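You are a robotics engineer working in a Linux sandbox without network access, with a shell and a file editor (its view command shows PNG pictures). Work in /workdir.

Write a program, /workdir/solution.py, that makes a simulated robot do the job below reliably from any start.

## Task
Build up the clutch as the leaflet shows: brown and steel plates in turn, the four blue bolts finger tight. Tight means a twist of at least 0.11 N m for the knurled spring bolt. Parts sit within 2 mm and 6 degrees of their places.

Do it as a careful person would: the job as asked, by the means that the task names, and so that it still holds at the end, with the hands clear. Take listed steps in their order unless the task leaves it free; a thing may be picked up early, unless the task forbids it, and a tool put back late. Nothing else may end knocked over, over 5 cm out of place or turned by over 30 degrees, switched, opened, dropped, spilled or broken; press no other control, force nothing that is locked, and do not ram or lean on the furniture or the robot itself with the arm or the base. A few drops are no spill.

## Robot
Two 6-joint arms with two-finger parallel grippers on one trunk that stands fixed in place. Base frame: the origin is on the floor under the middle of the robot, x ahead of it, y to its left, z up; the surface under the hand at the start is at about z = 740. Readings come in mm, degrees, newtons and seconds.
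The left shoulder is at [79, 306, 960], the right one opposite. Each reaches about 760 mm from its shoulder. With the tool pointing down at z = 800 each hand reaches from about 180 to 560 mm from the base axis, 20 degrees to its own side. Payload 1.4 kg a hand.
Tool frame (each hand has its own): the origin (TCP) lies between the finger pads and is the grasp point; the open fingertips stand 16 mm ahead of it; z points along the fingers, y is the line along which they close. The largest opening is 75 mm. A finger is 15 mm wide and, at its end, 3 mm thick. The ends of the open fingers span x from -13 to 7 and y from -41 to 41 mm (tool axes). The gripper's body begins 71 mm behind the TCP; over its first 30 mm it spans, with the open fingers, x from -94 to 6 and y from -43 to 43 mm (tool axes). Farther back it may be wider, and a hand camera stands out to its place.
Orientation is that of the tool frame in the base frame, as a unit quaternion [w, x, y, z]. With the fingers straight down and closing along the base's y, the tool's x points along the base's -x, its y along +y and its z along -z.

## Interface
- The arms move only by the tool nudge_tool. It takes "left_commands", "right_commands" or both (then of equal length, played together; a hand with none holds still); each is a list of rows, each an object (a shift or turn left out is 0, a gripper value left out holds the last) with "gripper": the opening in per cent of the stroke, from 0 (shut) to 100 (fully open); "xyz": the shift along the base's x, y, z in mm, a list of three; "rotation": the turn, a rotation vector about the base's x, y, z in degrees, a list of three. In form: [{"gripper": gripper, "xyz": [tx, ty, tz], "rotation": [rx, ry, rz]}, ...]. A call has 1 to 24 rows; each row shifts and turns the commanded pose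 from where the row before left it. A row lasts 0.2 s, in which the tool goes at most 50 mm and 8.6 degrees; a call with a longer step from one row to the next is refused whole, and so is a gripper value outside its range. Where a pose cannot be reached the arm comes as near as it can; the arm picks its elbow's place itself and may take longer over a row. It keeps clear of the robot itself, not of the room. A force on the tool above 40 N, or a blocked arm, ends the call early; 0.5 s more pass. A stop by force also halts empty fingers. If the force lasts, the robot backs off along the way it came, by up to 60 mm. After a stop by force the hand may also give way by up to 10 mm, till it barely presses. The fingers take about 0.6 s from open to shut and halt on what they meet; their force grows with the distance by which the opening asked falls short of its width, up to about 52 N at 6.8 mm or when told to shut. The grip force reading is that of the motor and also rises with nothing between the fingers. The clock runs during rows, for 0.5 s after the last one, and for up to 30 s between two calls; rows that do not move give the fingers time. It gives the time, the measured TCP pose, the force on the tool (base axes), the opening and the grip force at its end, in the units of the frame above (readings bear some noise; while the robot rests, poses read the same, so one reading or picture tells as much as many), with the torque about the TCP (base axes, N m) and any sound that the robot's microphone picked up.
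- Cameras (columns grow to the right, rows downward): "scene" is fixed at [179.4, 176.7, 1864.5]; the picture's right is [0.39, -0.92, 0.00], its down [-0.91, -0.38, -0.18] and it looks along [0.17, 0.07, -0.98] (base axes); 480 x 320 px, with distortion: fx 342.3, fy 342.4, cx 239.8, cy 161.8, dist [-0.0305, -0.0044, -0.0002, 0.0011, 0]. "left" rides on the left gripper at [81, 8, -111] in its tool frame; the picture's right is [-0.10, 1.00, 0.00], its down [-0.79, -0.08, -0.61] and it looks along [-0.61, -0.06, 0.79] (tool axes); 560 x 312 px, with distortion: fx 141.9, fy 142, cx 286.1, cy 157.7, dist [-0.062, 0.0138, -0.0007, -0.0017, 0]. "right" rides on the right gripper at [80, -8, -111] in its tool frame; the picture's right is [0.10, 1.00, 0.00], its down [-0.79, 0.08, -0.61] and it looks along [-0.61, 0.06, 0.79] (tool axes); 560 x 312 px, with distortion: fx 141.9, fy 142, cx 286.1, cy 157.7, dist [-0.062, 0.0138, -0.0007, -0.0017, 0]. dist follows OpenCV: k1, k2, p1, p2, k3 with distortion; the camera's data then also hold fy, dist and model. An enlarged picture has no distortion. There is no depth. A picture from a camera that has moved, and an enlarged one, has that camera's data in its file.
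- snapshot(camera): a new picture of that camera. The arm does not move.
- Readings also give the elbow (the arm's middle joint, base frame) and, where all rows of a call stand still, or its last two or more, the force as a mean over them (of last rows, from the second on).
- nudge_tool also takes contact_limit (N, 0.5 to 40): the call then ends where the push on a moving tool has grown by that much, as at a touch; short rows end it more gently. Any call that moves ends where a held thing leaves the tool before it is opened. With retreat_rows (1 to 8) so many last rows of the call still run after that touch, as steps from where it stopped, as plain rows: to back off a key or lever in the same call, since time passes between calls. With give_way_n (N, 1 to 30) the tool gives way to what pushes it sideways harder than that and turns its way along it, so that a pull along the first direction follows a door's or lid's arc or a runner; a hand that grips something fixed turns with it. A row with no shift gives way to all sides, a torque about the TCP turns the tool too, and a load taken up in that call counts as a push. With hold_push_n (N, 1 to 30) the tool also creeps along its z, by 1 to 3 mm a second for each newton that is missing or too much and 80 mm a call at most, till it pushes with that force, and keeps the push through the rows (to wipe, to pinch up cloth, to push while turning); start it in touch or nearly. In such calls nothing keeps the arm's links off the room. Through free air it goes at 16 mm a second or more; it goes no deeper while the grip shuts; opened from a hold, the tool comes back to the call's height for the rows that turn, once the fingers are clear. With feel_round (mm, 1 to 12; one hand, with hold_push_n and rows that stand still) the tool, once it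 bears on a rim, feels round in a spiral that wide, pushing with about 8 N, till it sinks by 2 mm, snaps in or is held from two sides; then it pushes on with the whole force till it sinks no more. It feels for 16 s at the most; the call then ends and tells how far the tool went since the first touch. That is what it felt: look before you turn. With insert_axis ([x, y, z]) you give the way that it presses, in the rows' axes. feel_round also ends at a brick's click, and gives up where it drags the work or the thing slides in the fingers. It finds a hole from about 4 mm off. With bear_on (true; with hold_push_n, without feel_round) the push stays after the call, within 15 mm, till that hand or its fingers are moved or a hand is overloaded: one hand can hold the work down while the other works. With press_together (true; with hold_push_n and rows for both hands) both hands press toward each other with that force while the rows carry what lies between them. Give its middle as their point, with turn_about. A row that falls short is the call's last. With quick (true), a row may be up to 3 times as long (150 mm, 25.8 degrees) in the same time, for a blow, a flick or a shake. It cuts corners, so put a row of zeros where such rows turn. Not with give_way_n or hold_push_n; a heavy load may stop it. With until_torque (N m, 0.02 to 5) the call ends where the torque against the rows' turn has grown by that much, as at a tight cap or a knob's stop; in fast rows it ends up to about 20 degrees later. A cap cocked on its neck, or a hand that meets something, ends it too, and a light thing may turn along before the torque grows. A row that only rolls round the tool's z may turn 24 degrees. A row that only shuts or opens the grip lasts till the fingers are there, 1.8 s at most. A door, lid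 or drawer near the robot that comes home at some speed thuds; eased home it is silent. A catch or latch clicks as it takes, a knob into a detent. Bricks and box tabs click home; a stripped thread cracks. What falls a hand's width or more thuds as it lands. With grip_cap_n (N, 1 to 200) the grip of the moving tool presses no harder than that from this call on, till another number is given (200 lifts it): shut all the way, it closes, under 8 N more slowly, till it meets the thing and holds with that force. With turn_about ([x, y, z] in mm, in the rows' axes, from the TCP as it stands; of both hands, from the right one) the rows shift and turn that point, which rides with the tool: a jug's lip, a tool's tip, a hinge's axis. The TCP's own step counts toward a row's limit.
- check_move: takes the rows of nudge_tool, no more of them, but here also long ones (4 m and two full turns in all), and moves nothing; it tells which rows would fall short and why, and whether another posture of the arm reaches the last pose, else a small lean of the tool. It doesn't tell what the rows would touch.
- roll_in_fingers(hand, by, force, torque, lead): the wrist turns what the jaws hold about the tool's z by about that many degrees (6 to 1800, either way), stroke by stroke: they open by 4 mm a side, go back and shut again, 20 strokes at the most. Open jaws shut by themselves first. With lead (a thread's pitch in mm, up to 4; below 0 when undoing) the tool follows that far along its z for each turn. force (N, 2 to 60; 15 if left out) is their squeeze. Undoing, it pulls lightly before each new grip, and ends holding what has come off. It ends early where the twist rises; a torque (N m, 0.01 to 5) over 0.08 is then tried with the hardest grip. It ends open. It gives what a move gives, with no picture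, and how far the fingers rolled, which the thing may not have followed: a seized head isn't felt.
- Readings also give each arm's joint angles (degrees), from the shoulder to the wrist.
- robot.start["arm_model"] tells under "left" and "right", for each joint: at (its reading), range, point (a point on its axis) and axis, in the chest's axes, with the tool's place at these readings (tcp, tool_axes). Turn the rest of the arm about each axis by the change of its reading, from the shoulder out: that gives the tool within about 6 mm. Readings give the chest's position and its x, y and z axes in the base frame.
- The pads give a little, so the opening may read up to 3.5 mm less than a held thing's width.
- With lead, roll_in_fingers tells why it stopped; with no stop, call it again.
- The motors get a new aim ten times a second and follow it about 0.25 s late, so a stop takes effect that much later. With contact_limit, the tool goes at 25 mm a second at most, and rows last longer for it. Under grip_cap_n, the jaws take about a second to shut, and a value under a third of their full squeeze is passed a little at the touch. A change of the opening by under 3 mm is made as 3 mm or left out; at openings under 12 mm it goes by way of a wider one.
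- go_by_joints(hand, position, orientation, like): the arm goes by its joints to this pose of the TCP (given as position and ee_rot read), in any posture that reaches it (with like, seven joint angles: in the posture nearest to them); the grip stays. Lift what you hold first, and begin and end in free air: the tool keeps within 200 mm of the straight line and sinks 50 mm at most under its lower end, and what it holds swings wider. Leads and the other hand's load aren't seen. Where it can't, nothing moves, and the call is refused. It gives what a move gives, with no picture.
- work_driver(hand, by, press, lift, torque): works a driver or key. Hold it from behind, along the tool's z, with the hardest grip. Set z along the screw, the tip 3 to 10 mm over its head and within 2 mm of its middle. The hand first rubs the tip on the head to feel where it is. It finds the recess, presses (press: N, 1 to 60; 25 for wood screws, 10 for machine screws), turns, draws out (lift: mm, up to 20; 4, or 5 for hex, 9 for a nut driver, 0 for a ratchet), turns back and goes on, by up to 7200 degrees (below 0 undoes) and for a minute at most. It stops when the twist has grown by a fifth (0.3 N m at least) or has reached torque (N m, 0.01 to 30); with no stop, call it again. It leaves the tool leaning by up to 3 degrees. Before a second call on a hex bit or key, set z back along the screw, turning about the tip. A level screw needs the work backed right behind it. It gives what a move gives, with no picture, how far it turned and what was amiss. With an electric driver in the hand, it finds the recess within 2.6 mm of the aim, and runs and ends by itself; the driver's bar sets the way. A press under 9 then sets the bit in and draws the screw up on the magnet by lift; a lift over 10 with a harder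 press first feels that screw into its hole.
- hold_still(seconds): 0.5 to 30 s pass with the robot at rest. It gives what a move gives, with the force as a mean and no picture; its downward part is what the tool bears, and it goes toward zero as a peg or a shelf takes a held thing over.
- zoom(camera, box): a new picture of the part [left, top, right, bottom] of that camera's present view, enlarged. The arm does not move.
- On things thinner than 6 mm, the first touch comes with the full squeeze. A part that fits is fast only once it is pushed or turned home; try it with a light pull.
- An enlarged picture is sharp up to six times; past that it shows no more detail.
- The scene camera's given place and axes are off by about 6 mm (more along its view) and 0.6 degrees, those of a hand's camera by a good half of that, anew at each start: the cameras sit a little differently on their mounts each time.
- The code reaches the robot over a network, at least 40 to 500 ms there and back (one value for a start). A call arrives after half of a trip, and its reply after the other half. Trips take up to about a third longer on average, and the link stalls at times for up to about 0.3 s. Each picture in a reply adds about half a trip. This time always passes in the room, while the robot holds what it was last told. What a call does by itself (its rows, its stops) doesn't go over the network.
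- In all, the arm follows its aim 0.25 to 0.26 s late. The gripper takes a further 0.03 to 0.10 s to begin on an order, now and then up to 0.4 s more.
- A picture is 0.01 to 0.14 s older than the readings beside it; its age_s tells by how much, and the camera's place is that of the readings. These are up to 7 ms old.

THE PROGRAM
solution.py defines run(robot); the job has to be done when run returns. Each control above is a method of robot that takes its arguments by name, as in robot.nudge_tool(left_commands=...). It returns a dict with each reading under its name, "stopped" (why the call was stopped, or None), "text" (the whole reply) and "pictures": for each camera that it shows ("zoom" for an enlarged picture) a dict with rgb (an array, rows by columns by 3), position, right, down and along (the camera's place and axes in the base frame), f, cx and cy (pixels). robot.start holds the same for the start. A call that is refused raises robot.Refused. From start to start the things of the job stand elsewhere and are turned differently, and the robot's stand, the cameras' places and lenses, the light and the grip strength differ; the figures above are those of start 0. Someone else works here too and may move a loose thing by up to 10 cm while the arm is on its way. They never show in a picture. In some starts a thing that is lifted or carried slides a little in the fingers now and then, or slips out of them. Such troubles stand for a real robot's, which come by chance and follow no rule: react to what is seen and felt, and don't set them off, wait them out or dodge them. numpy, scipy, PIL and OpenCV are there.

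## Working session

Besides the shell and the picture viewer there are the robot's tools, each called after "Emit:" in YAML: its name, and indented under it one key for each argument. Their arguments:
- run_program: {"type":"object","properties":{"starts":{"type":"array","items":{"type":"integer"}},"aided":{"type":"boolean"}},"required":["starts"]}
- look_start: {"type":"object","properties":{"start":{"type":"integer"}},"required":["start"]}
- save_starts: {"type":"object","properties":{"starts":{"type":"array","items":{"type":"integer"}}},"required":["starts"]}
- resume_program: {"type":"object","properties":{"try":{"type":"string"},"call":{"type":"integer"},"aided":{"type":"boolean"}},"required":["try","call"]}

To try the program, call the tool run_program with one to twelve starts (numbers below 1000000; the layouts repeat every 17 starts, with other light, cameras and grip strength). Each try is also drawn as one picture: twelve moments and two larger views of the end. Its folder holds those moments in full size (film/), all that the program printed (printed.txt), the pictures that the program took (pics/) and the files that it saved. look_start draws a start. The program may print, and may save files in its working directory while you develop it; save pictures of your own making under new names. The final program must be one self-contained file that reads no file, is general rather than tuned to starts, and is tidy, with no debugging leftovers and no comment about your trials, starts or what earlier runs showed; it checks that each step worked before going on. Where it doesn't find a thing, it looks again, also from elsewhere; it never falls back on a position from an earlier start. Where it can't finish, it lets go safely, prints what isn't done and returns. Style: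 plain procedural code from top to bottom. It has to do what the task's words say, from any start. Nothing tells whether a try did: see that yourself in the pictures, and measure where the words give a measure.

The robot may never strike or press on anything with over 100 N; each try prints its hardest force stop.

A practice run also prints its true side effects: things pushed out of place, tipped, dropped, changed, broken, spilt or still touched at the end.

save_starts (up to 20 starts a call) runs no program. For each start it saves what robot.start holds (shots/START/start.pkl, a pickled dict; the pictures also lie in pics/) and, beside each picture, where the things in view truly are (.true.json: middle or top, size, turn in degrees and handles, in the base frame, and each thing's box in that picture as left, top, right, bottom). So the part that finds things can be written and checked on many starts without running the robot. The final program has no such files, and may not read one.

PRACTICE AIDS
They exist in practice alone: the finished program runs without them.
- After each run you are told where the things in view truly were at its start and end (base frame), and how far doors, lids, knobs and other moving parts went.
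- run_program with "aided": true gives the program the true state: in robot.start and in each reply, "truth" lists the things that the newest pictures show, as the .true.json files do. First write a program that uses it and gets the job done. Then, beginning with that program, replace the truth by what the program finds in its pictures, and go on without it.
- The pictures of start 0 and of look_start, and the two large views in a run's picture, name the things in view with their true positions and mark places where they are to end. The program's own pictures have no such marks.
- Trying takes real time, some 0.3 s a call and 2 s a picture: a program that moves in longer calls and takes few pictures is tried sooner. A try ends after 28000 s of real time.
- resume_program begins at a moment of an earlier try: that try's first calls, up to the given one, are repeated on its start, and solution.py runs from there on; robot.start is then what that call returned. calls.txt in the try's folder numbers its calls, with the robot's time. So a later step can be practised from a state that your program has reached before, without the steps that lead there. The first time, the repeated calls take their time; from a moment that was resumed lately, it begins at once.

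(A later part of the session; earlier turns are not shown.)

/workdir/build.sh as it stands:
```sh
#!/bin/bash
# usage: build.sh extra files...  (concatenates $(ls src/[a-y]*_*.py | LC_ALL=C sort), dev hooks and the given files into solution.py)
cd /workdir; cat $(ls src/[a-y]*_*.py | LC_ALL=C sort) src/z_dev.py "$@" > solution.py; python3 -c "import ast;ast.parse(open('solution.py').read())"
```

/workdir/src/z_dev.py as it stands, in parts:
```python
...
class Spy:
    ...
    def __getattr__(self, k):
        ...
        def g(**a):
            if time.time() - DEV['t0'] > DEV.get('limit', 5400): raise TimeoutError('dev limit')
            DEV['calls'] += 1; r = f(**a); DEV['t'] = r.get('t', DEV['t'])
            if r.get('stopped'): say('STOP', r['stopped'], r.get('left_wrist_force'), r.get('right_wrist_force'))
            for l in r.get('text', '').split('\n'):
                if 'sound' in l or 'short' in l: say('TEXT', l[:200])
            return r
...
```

```bash
cd /workdir && cat src/ga_fallen.py; cat /tmp/p1.py; cat /tmp/p2.py; cat /tmp/t4.py; cat /tmp/drop.py
```

```text
# ---------------------------------------------------------------- finding a part that has fallen

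METAL = [0.5 * NOT_GREEN, 0.4 * PALE, -0.4 * LIGHT]
ROD_GLEAM = [((0, 0), 0, 2.9, 0.4, 35.6)]
BOLT_BODY = [((0, 0), 0, 2.85, -12.2, 0), ((0, 0), 0, 9.9, 0, 10.5)]
TUMBLED_SHAPES = {
    "push rod": [partial(turned_shape, solids=KINDS["push rod"]["solids"], colours=[colour]) for colour in METAL[:2]]
    + [partial(turned_shape, solids=ROD_GLEAM, colours=[0.4 * LIGHT])],
    "pusher": [partial(turned_shape, solids=KINDS["pusher"]["solids"], colours=[colour] * 3) for colour in METAL],
    "spring": [partial(spring_shape, lying=True)],
    "bolt": [partial(turned_shape, solids=BOLT_BODY, colours=[ANY, 0.5 * BLUE])]}
STRIKING = ["brown plate", "steel plate", "pressure plate", "spring", "bolt"]


def lowest_of(part, T):
    return min(outline(T, outer, low, high)[:, 2].min() for _, _, outer, low, high in part["solids"])


def fallen_parts(name, tilt):
    """How a part is gripped that lies on a floor with this tilt, once for each way in which it may stand out from it.
    press: how far the fingertips are sent into the floor, so that they surely get under the part's middle."""
    tip, radius = KINDS[name]["tip"], KINDS[name]["radius"]
    part = {**KINDS[name], "fallen": True, "loose": 1.5, "pitch": 6.0, "gap": 12.0, "press": max(-tip, 7 - radius, 0.5), "tip": max(0.0, tip)}
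    if name in TUMBLED_SHAPES:
        part["tilt"] = tilt
    if name == "pusher" and tilt > 90:
        part.update(width=25.6, tip=3.0, touch=7.6)
    if tilt == 0 or name not in TUMBLED_SHAPES:
        return [{**part, "shape": part["bare"], "rough": part["bare"] if name in SMALL_PARTS else part["rough"]}]
    return [{**part, "shape": shape, "rough": shape} for shape in TUMBLED_SHAPES[name]]


def attitudes_of(part, tilt, floor):
    """The poses of a part with this tilt that rests on a floor, with its middle over the origin."""
    directions = range(0, 360, 45 if tilt < 20 else 20) if tilt % 180 else (0,)
    poses = [frame(R=rot(2, direction) @ rot(1, tilt)) @ frame(-middle_of(part, np.eye(4))) for direction in directions]
    return [raised(T, floor - lowest_of(part, T)) for T in poses]


def same_attitude(name, A, B):
    cosine = A[:3, 2] @ B[:3, 2]
    return (abs(cosine) if name in REVERSIBLE else cosine) > 0.94


def accounted_for(bot, eye, part, place):
    """Whether what an eye sees at this place is a thing that stands where it was laid out or built in."""
    small, ray = part["name"] in SMALL_PARTS, middle_of(part, place) - eye
    known = [(name, T) for name in KINDS for T in bot["places"][name] if "width" in KINDS[name]]
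    known += [(name, locate(bot, "basket") @ flat(*spot, height)) for name, spot, height in STEPS[:len(STEPS) - len(bot["steps"])]]
    misses = [np.linalg.norm(np.cross(middle_of(KINDS[name], T) - eye, ray)) for name, T in known if (name in SMALL_PARTS) == small]
    return min(misses, default=np.inf) / np.linalg.norm(ray) < (10 if small else 28 * (tilt_of(place) < 9))


def right_colour(view, part, pose):
    """Tells bare steel from the trays' rails and sockets, and a bolt's blue top from its underside with the shank."""
    if part["name"] == "bolt":
        points = outline(pose, 2, 9, 10.8) if tilt_of(pose) < 50 else outline(pose, 7, 3, 8)
        red, _, blue = sample(view["image"], project(view, points)[None])[0].astype(float).T
        return (blue > 1.3 * red).mean() > (0.8 if tilt_of(pose) < 50 else 0.5)
    if part["name"] not in ("push rod", "pusher", "washer"):
        return True
    points = np.vstack([outline(pose, (inner + outer) / 2, 0.2 * low + 0.8 * high, (low + high) / 2) for _, inner, outer, low, high in part["solids"]])
    colours = sample(view["image"], project(view, points)[None])[0].astype(float)
    return ((np.ptp(colours, axis=1) < 0.22 * colours.max(1) + 4) & (colours.max(1) > 55) & ~view["hidden"](points)).mean() > 0.7


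def on_its_floor(part, place, eye, floor):
    """The place of a tumbled part, moved along the line of sight till it rests on a floor of about this height."""
    place = with_tilt(place, np.array([0, 0, 1.0]), part["tilt"])
    ray, lowest = middle_of(part, place) - eye, lowest_of(part, place) - TABLE
    return frame(ray * (np.clip(lowest, floor - 2 - 0.4 * floor, 1.3 * floor) - lowest) / ray[2]) @ place


def find_fallen(bot, camera, view, name, spots):
    """What looks like parts of this kind that lie about near the spots, as (rating, part, place), the likeliest first."""
    back, found = inv(bot["shift"][camera]), []
    eye = apply(back, view["camera"][:3, 3])
    on_basket = np.linalg.norm(spots[:, :2] - locate(bot, "basket")[:2, 3], axis=1) < 66
    for floor, where in [(3, spots[~on_basket])] + [(48, spots[on_basket])] * (name in STRIKING):
        for tilt in KINDS[name]["tilts"]:
            for part in fallen_parts(name, tilt):
                guesses = [T for _, T in proposals(view, part, bot["shift"][camera], where, attitudes_of(part, tilt, floor))
                           if np.linalg.norm((where - middle_of(part, back @ T))[:, :2], axis=1).min() < 18]
                for guess in [T for T in guesses if not accounted_for(bot, eye, part, back @ T) and right_colour(view, part, T)][:3]:
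                    pose, share = examine(view, part, guess)
                    if 0.2 < share < 0.8:
                        pose, share = max((pose, share), examine(view, part, pose), key=lambda fit: fit[1])
                    place = back @ pose
                    astray = max(0.0, abs(lowest_of(part, place) - TABLE - floor - 2) - 8)
                    leaning = abs(wrap(tilt_of(place), 90)) > 12
                    if not accounted_for(bot, eye, part, place) and right_colour(view, part, pose) and abs(tilt_of(place) - tilt) < 32:
                        place = on_its_floor(part, place, eye, floor) if name in TUMBLED_SHAPES else place
                        found.append((share - 0.03 * astray - 0.07 * leaning, part, place))
    found.sort(key=lambda entry: -entry[0])
    say('  fallen', camera, name, len(spots), [(round(float(s), 2), (middle_of(KINDS[name], T) - [0, 0, TABLE]).round().tolist(), round(tilt_of(T))) for s, _, T in found[:4]])
    return [entry for entry in found if entry[0] > 0.4]


def changed(bot, view, spots):
    """Which spots the scene camera doesn't see, or sees otherwise than at first."""
    square = np.array([[x, y, 8.0] for x in range(-20, 21) for y in range(-20, 21)])
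    first, now = [np.log(sample(softened(seen["image"]), project(seen, spots[:, None] + square)) + 20) for seen in (bot["first scene"], view)]
    ratio = (now - first - np.median(now - first, axis=1, keepdims=True))[:, np.abs(square).max(1) <= 10]
    return ((np.abs(ratio).max(2) > 0.15).mean(1) > 0.08) | view["hidden"](spots + [0, 0, 8])


def seek_fallen(bot, name, points, radius):
    """Looks round these points for a part that lies about: with the scene camera, then with the hands from one side after
    another.  Gives the part and its place."""
    for hand in SIDE:
        park(bot, hand)
    spots = spots_round(np.mean(points, axis=0), 500)
    spots = spots[np.linalg.norm(spots[:, None, :2] - points, axis=2).min(1) < radius]
    camera, view, found = "scene", panorama(bot, "scene", spots), []
    if view and name in SMALL_PARTS and radius < 300:
        spots = spots[changed(bot, view, spots)]
    for point in [None] + [point + aside for aside in [(0, 0), (40, 110), (40, -110)] for point in points]:
        if point is not None:
            camera = BUILDER if distance_from(BUILDER, flat(*point, 0)) < 640 else HELPER
            watch_from(bot, camera, point)
            if not see_landmark(bot, camera, "basket", 45):
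                see_landmark(bot, camera, "green tray", 45)
            view = panorama(bot, camera, apply(bot["shift"][camera], spots)) if len(spots) else None
        for rating, part, place in find_fallen(bot, camera, view, name, spots) if view else []:
            doubt = 0.15 * sum(other == name and apart(T, place) < 14 for other, T in bot["mistaken"])
            found.append((rating - doubt - np.linalg.norm(place[:2, 3] - points, axis=1).min() / 2500, part, place))
        found.sort(key=lambda entry: -entry[0])
        if found and found[0][0] > (0.55 if name == "spring" else 0.68):
            break
    if not found or found[0][0] < 0.38:
        raise RuntimeError(f"the {name} is not to be found")
    return found[0][1:]


def whereabouts(bot, name, troubles):
    """The next part of this kind and its place.  One that has left the fingers has to be found before any other is taken."""
    if bot["loose"] is not None:
        return seek_fallen(bot, name, bot["loose"][None, :2], min(170 + 25 * troubles, 320))
    if survey_for(bot, name):
        return KINDS[name], bot["places"][name][0]
    last_seen = [T for other, T in bot["vacated"] + bot["mistaken"] if other == name][-2:]
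    return seek_fallen(bot, name, np.array([T[:2, 3] for T in last_seen + bot["places"]["green tray"] + [locate(bot, "basket")]]), 200)
# offline route planning over layouts
import sys; sys.path.insert(0,'/workdir/tools')
from replay import *
G=load_all(); flat=G['flat']; K=G['KINDS']
def layout(s):
    t=[]
    for f in glob.glob('/workdir/shots/%d/pics/*.true.json'%s):
        u=json.load(open(f)); t=t+(u['things'] if isinstance(u,dict) else u)
    t=list({(x['name'],tuple(x['centre'][:2])):x for x in t}.values())
    c=lambda w:[np.array(x['centre'][:2]) for x in t if w in x['name'] and 'tray' not in x['name']]
    P=c('pusher')[0]; u=(P-c('washer')[0])/2; v=np.array([u[1],-u[0]])/52
    W={'basket':c('basket'),'brown plate':c('brown'),'steel plate':c('steel'),'pressure plate':c('red pres'),'push rod':[P+u],'pusher':[P],'needle bearing':[P-u],'washer':[P-2*u],
       'spring':c('clutch spring'),'bolt':[P+u*(1-k)+44*v for k in range(4)],'green tray':[P-u/2+44*v]}
    if len(W['spring'])<4: W['spring'].append(P-2*u+88*v)
    yaw={'basket':[x for x in t if 'basket' in x['name']][0]['yaw']+90,'green tray':np.degrees(np.arctan2(v[1],v[0]))}
    pl={n:sorted([flat(*p,740+K[n]['rest'],yaw.get(n,0)) for p in W[n]],key=lambda T:G['distance_from']('left',T)) for n in W}
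    return {'places':pl,'shift':{h:np.eye(4) for h in('left','right')},'solids':list(G['BASKET_SOLIDS']),'vacated':[],'failed grips':[],'mistaken':[],'steps':list(G['STEPS'])}
def advance(bot):
    name,spot,height=bot['steps'].pop(0); bot['vacated'].append((name,bot['places'][name].pop(0)))
    bot['solids']+=[(spot,i,o,l+height,h+height) for _,i,o,l,h in K[name]['solids']]
if __name__=='__main__':
  for s in map(int,sys.argv[1:]):
    bot=layout(s); out=[]; t0=time.time()
    while bot['steps']:
        name,spot,h=bot['steps'][0]; part=K[name]; place=bot['places'][name][0]
        things=[e for e in G['noted_parts'](bot) if e[0] in G['SMALL_PARTS']]
        far=G['distance_from']('left',place)>635+65*(name=='brown plate')
        L=[]; G['say']=lambda *a:L.append(a)
        try:
            p=G['choose_route'](bot,part,place,things,G['basket_target'](bot,part,spot),far); a=L[-1]
            out.append('%s%s%s:%d/%d/%d'%(name[:3],'R'*(a[1]=='right'),'>'*(not p['target']['guided']),a[9],a[-2],a[-1]))
        except RuntimeError as e: out.append(name[:3]+' NONE'); bot['places'][name].insert(0,place)
        advance(bot)
    print(s,'%.0fs'%(time.time()-t0),' '.join(out),flush=True)
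import sys; sys.path.insert(0,'/tmp')
from p1 import *
inv,rot,frame=G['inv'],G['rot'],G['frame']
rng=np.random.default_rng(int(sys.argv[1]))
CASES=[('spring',90),('bolt',90),('bolt',180),('push rod',90),('pusher',123),('washer',0),('brown plate',0),('steel plate',25),('pressure plate',0)]
for name,tilt in [CASES[int(k)] for k in sys.argv[2]]:
  out=[]; t0=time.time()
  for s in range(17):
    bot=layout(s); n=sum(st[0]==name for st in bot['steps']); skip=rng.integers(n)
    while bot['steps'][0][0]!=name or skip:
        skip-=bot['steps'][0][0]==name; advance(bot)
    _,spot,h=bot['steps'][0]; src=bot['places'][name].pop(0); bot['vacated'].append((name,src))
    part=G['fallen_parts'](name,tilt)[0]; b=bot['places']['basket'][0]
    for _ in range(200):
        u=rng.uniform(0,.6); xy=src[:2,3]*(1-u)+u*b[:2,3]+rng.normal(0,25,2)
        A=rng.choice(np.array(G['attitudes_of'](part,tilt,4))); place=flat(*xy,740,rng.uniform(0,360))@A
        if G['apart'](place,b)>80+part['radius']+12 and all(G['apart'](place,T)>part['radius']+K[o]['radius']+8 for o,T in G['noted_parts'](bot)+[e for e in bot['vacated'] if e[0] in G['SOCKET_TOPS']]): break
    things=[e for e in G['noted_parts'](bot) if e[0] in G['SMALL_PARTS']]; txt='%d:L%d '%(s,G['distance_from']('left',place))
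    for hop in range(4):
        L=[]; G['say']=lambda *a:L.append(a)
        try: p=G['choose_route'](bot,part,place,things,G['basket_target'](bot,part,spot),G['distance_from']('left',place)>635); a=L[-1]
        except RuntimeError: txt+='NONE'; break
        txt+='%s%s%d/%d/%d '%('R'*(p['hand']=='right'),'D' if p['target'] and p['target']['guided'] else 'S' if p['target'] else 'E' if p['part']['width']!=part['width'] else 'H',a[9],a[-2],a[-1])
        if p['target']: break
        c,k,hd,ln=G['plan_laying'](part,p['grasp'][2,:3],G['floor_costs'](bot,p['hand']),G['floor_costs'](bot,'left'))
        place=G['clearings'](bot)[k]@G['grasp_pose'](G['FINGERTIPS'],hd,ln)@inv(p['grasp']); t=G['tilt_of'](place)
        tl=(0 if t<44 else 55 if t<85 else 123) if name=='pusher' else 90 if t<125 else 180
        txt+='k%dt%d '%(k,t); part=G['fallen_parts'](name,tl)[0]
        place=frame(place[:3,3],rot(2,G['bearing_of'](place[:3,2])+rng.normal(0,5))@rot(1,tl)); place=G['raised'](place,744-G['lowest_of'](part,place))
    out.append(txt)
  print(name,tilt,'%.0fs'%(time.time()-t0),'| '.join(out),flush=True)
_finish, _wanted = finish, wanted
def wanted(bot, name): return 1 if name == 'pressure plate' else max(_wanted(bot, name), DEV.get('keep', {}).get(name, 0))
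def finish(bot, name, spot, height):
    if name == 'bolt': return find_head(bot, spot) is not None
    if name == 'spring': return True
    return _finish(bot, name, spot, height)
def run(robot):
    global LANE, STEPS
    try:
        DEV['limit'] = 1750
        L = layout_of(robot); DEV['rng'] = np.random.default_rng(L + 100)
        bot = connect(robot)
        for hand in SIDE: calibrate_mount(bot, hand)
        locate(bot, 'basket')
        steps, drops = {0: (STEPS[:5], range(5)), 3: (STEPS[:5], range(5)), 7: (STEPS[:5], range(5)), 1: (STEPS[7:11], range(4)), 9: (STEPS[7:11], range(4)),
                        5: (STEPS[7:11], (2, 3)), 13: (STEPS[7:11], (2, 3)), 6: (STEPS[12:16], range(4)), 2: (STEPS[12:16], range(4))}.get(L, (STEPS[16:], range(4)))
        if steps[0][0] in SMALL_PARTS:
            bot['vacated'] += [('brown plate', T) for T in bot['places']['brown plate']]; LANE = (0,)
        DEV['keep'] = {n: sum(s[0] == n for s in STEPS) for n in KINDS if all(s[0] != n for s in steps)}
        if steps[0][0] not in SMALL_PARTS: steps = list(STEPS); DEV['keep'] = {}
        STEPS = list(steps); bot['steps'] = list(steps); DEV['drops'] = {len(steps) - k for k in drops}
        build(bot, ERRORS(robot))
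    except TimeoutError: say('LIMIT')
    except Exception: say('CRASH', traceback.format_exc())
LAYOUTS = [(499,291),(501,162),(590,79),(502,132),(669,135),(491,241),(536,234),(548,131),(526,137),(586,149),(507,105),(497,172),(501,97),(534,54),(564,12),(598,157),(639,27)]
def layout_of(robot):
    t = robot.start['truth']; t = t['things'] if isinstance(t, dict) else t
    c = [x for x in t if 'basket' in x['name']][0]['centre']
    return int(np.argmin([np.hypot(c[0] - x, c[1] - y) for x, y in LAYOUTS]))
def let_fall(bot, target, rng, top=0.7):
    hand = BUILDER; held = bot['held'][hand]; part = held['part']
    bot["shift"][hand] = bot["last shift"].get((hand, 'basket'), bot["shift"][hand])
    costs = turn_costs(hand, target_site(bot, hand, part, target), inv(held["pose"]), part["period"] or 5)
    held["turn"] = min(costs, key=costs.get)
    goal = raised(aim_at(bot, hand, target)["goal"], max(0, TABLE + POST_TOP - target["place"][2, 3] - part["low"]) + 25)
    here = bot['pose'][hand]; height = CARRY_HEIGHT + FINGER_END + part["tip"] - part["low"]
    start, end = [raised(T, max(0.0, height - T[2, 3])) for T in (here, raised(goal, 12))]
    rows = rows_through(here, [(start, 36)] + cruise(hand, start, end)) + [STILL] * 3
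    k = int(rng.uniform(0, top) * (len(rows) - 3))
    rows[k] = {**rows[k], **grip_row(part['width'] + 12)}
    play(bot, hand, rows[:k + 2]); lose_hold(bot, hand); play(bot, hand, [STILL] * 3); play(bot, hand, [grip_row(0)])
    say('DROP', part['name'], bot['loose'], k, len(rows) - 3)
    raise RuntimeError('dropped on purpose')
_bring = bring
def bring(bot, hand, target):
    n = len(bot['steps'])
    if target['guided'] and n in DEV.get('drops', ()):
        DEV['drops'].remove(n); let_fall(bot, target, DEV['rng'])
    return _bring(bot, hand, target)
```

```bash
cd /workdir && sed -i "s/'mistaken':\[\],'steps'/'mistaken':[],'pose':{h:flat(0,0,2000) for h in ('left','right')},'steps'/" /tmp/p1.py && (timeout 280 python3 /tmp/p1.py 0 2 4 7 9 > /tmp/p1a.txt 2>&1 & timeout 280 python3 /tmp/p1.py 1 14 15 16 10 > /tmp/p1b.txt 2>&1; wait); cat /tmp/p1a.txt /tmp/p1b.txt
```

```text
0 15s bro:8/20/32 ste:8/13/25 bro:8/31/43 ste:8/22/35 bro:8/13/25 ste:12/7/24 bro:24/34/64 pus:8/18/29 pus:8/55/72 nee:12/96/138 was:12/98/140 pre:36/1/87 spr:12/1/21 spr:12/1/15 spr:16/1/18 spr:12/1/22 bol:8/1/23 bol:8/1/10 bol:8/3/12 bol:12/0/13
2 9s bro:32/8/56 ste:36/35/72 bro:32/15/67 steR>:28/5/33 bro:32/7/55 steR>:8/3/12 bro:32/12/64 pus:36/3/44 pus:36/0/41 nee:36/8/95 was:40/19/106 preR>:20/6/41 spr:40/0/54 spr:32/0/47 spr:32/0/33 spr:40/0/58 bol:40/0/42 bol:36/2/40 bol:32/2/35 bol:44/2/49
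4 4s bro:48/18/74 ste:48/44/93 bro:48/42/98 steR>:8/8/19 bro:48/13/69 steR>:36/5/46 bro:48/37/93 pus:48/1/108 pus:48/2/122 nee:48/8/145 was:48/12/173 preR>:36/7/63 spr:52/10/97 spr:44/1/55 spr:52/1/67 spr:48/2/63 bol:52/1/79 bol:44/2/46 bol:52/3/65 bol:48/2/52
7 9s bro:20/1/31 ste:20/27/52 bro:20/22/52 ste:44/26/78 bro:20/2/31 steR>:8/8/22 bro:20/14/44 pus:24/3/29 pus:24/1/27 nee:24/8/74 was:24/14/80 preR>:8/1/19 spr:24/4/59 spr:20/1/34 spr:16/16/37 spr:28/1/31 bol:24/1/29 bol:24/2/26 bol:20/1/22 bol:28/0/32
9 7s bro:28/10/53 ste:28/24/55 bro:28/29/72 ste:44/47/96 bro:28/5/48 ste:44/18/67 bro:36/23/76 pus:28/0/29 pus:28/1/30 nee:32/2/81 was:40/6/89 preR>:28/15/47 spr:32/19/73 spr:28/3/43 spr:24/2/28 spr:36/2/38 bol:32/2/35 bol:28/2/31 bol:24/1/27 bol:36/1/37
1 13s bro:8/8/29 ste:12/22/38 bro:8/30/44 ste:24/18/47 bro:8/5/26 ste:32/45/83 bro:12/18/45 pus:8/29/44 pus:8/51/67 nee:12/87/140 was:12/81/131 pre:48/14/94 spr:16/3/37 spr:8/1/19 spr:8/1/10 spr:16/1/19 bol:12/12/37 bol:8/1/9 bol:8/0/9 bol:16/2/19
14 7s bro:32/3/61 ste:36/43/90 bro:36/12/58 steR>:12/2/22 bro:36/13/60 steR>:8/3/15 bro:36/8/55 pus:36/8/45 pus:36/0/37 nee:36/17/96 was:40/31/113 preR>:20/16/38 spr:36/1/50 spr:40/3/61 spr:52/3/56 spr:32/3/36 bol:36/1/40 bol:40/1/44 bol:44/2/47 bol:32/2/35
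15 10s bro:28/1/51 ste:32/30/65 bro:28/24/74 steR>:28/0/35 bro:28/1/52 steR>:8/8/20 bro:28/17/68 pus:32/2/37 pus:32/3/37 nee:32/0/87 was:40/9/100 preR>:28/19/47 spr:36/18/69 spr:28/8/43 spr:28/1/30 spr:36/0/41 bol:36/2/38 bol:32/1/33 bol:28/2/30 bol:40/2/45
16 5s bro:48/15/77 ste:48/68/130 bro:48/12/74 steR>:36/0/42 bro:48/11/73 steR>:8/0/13 bro:48/8/70 pus:48/1/100 pus:52/0/87 nee:48/10/117 was:48/17/134 preR>:32/8/63 spr:52/1/77 spr:52/18/102 spr:52/5/59 sprR>:52/13/67 bol:52/2/68 bol:52/3/57 bol:48/3/53 bol:52/2/105
10 10s bro:12/4/28 ste:16/29/45 bro:12/22/46 ste:28/29/57 bro:12/0/25 ste:40/180/220 bro:12/13/38 pus:16/26/42 pus:16/48/64 nee:16/81/139 was:16/71/128 preR>:8/1/14 spr:20/22/65 spr:16/0/27 spr:12/1/14 spr:24/2/28 bol:20/7/29 bol:16/1/19 bol:12/0/13 bol:24/1/27
```

```bash
cd /workdir && ls runs | tail -60 | tr '\n' ' '; for r in 026 027 030 031; do for d in runs/${r}_*; do [ -f $d/log.txt ] && echo $d $(grep DONE $d/log.txt | tail -1); done; done; cat tools/lg.sh
```

```text
024_start2 025_start0 025_start10 025_start12 025_start13 025_start14 025_start16 025_start3 025_start4 025_start7 025_start8 025_start9 026_start0 026_start16 026_start5 026_start6 027_start5 028_start0 028_start16 028_start2 028_start7 029_start0 029_start16 029_start2 030_start18 030_start19 030_start20 030_start21 030_start23 030_start24 030_start25 030_start26 030_start27 030_start31 030_start33 030_start5 031_start0 031_start16 031_start2 031_start7 032_start0 032_start10 032_start13 032_start2 032_start3 032_start5 032_start7 032_start9 033_start0 033_start1 033_start10 033_start13 033_start14 033_start2 033_start3 033_start5 033_start6 033_start7 033_start8 033_start9 runs/026_start0 [ 267 c196] DONE 7 brown plate real 418 cpu 26
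runs/026_start16 [ 803 c626] DONE 13 spring real 1796 cpu 81
runs/026_start5 [ 208 c152] DONE 5 brown plate real 333 cpu 22
runs/026_start6 [ 398 c267] DONE 9 pusher real 669 cpu 39
runs/027_start5 [ 197 c18] DONE 3 steel plate real 281 cpu 3
runs/030_start18 [1347 c823] DONE 18 bolt real 4396 cpu 162
runs/030_start19 [ 883 c645] DONE 16 spring real 1747 cpu 142
runs/030_start20 [1168 c729] DONE 17 bolt real 4368 cpu 136
runs/030_start21 [ 495 c320] DONE 9 pusher real 840 cpu 69
runs/030_start23 [1282 c815] DONE 18 bolt real 4450 cpu 159
runs/030_start24 [1565 c729] DONE 18 bolt real 4930 cpu 129
runs/030_start25 [1385 c755] DONE 18 bolt real 4462 cpu 141
runs/030_start26 [1505 c768] DONE 18 bolt real 4551 cpu 140
runs/030_start27 [1535 c951] DONE 18 bolt real 5039 cpu 213
runs/030_start31 [ 886 c639] DONE 16 spring real 1773 cpu 125
runs/030_start33 [1501 c988] DONE 17 bolt real 5381 cpu 159
runs/030_start5 [1412 c796] DONE 18 bolt real 5256 cpu 146
runs/031_start0 [ 363 c174] DONE 17 bolt real 673 cpu 28
runs/031_start16 [ 433 c204] DONE 17 bolt real 790 cpu 36
runs/031_start2 [ 389 c194] DONE 17 bolt real 743 cpu 33
runs/031_start7 [ 436 c185] DONE 17 bolt real 759 cpu 35
#!/bin/bash
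# compact log: lg.sh folder [from] [to]
sed -e "s/np.float64(\([-0-9.]*\))/\1/g" -e 's/, /,/g' -e 's/^\[ *\([0-9]*\) c\([0-9]*\)\]/\2/' -e 's/  */ /g' $1/log.txt | sed -n "${2:-1},${3:-\$}p" | cut -c1-${4:-170}
```

```bash
cd /workdir && sed -i "s/DEV.get('limit', 5400)/DEV.get('limit', 9500)/" src/z_dev.py && ./build.sh && cp -r src old/src_2010 && wc -l solution.py
```

```text
2205 solution.py
```

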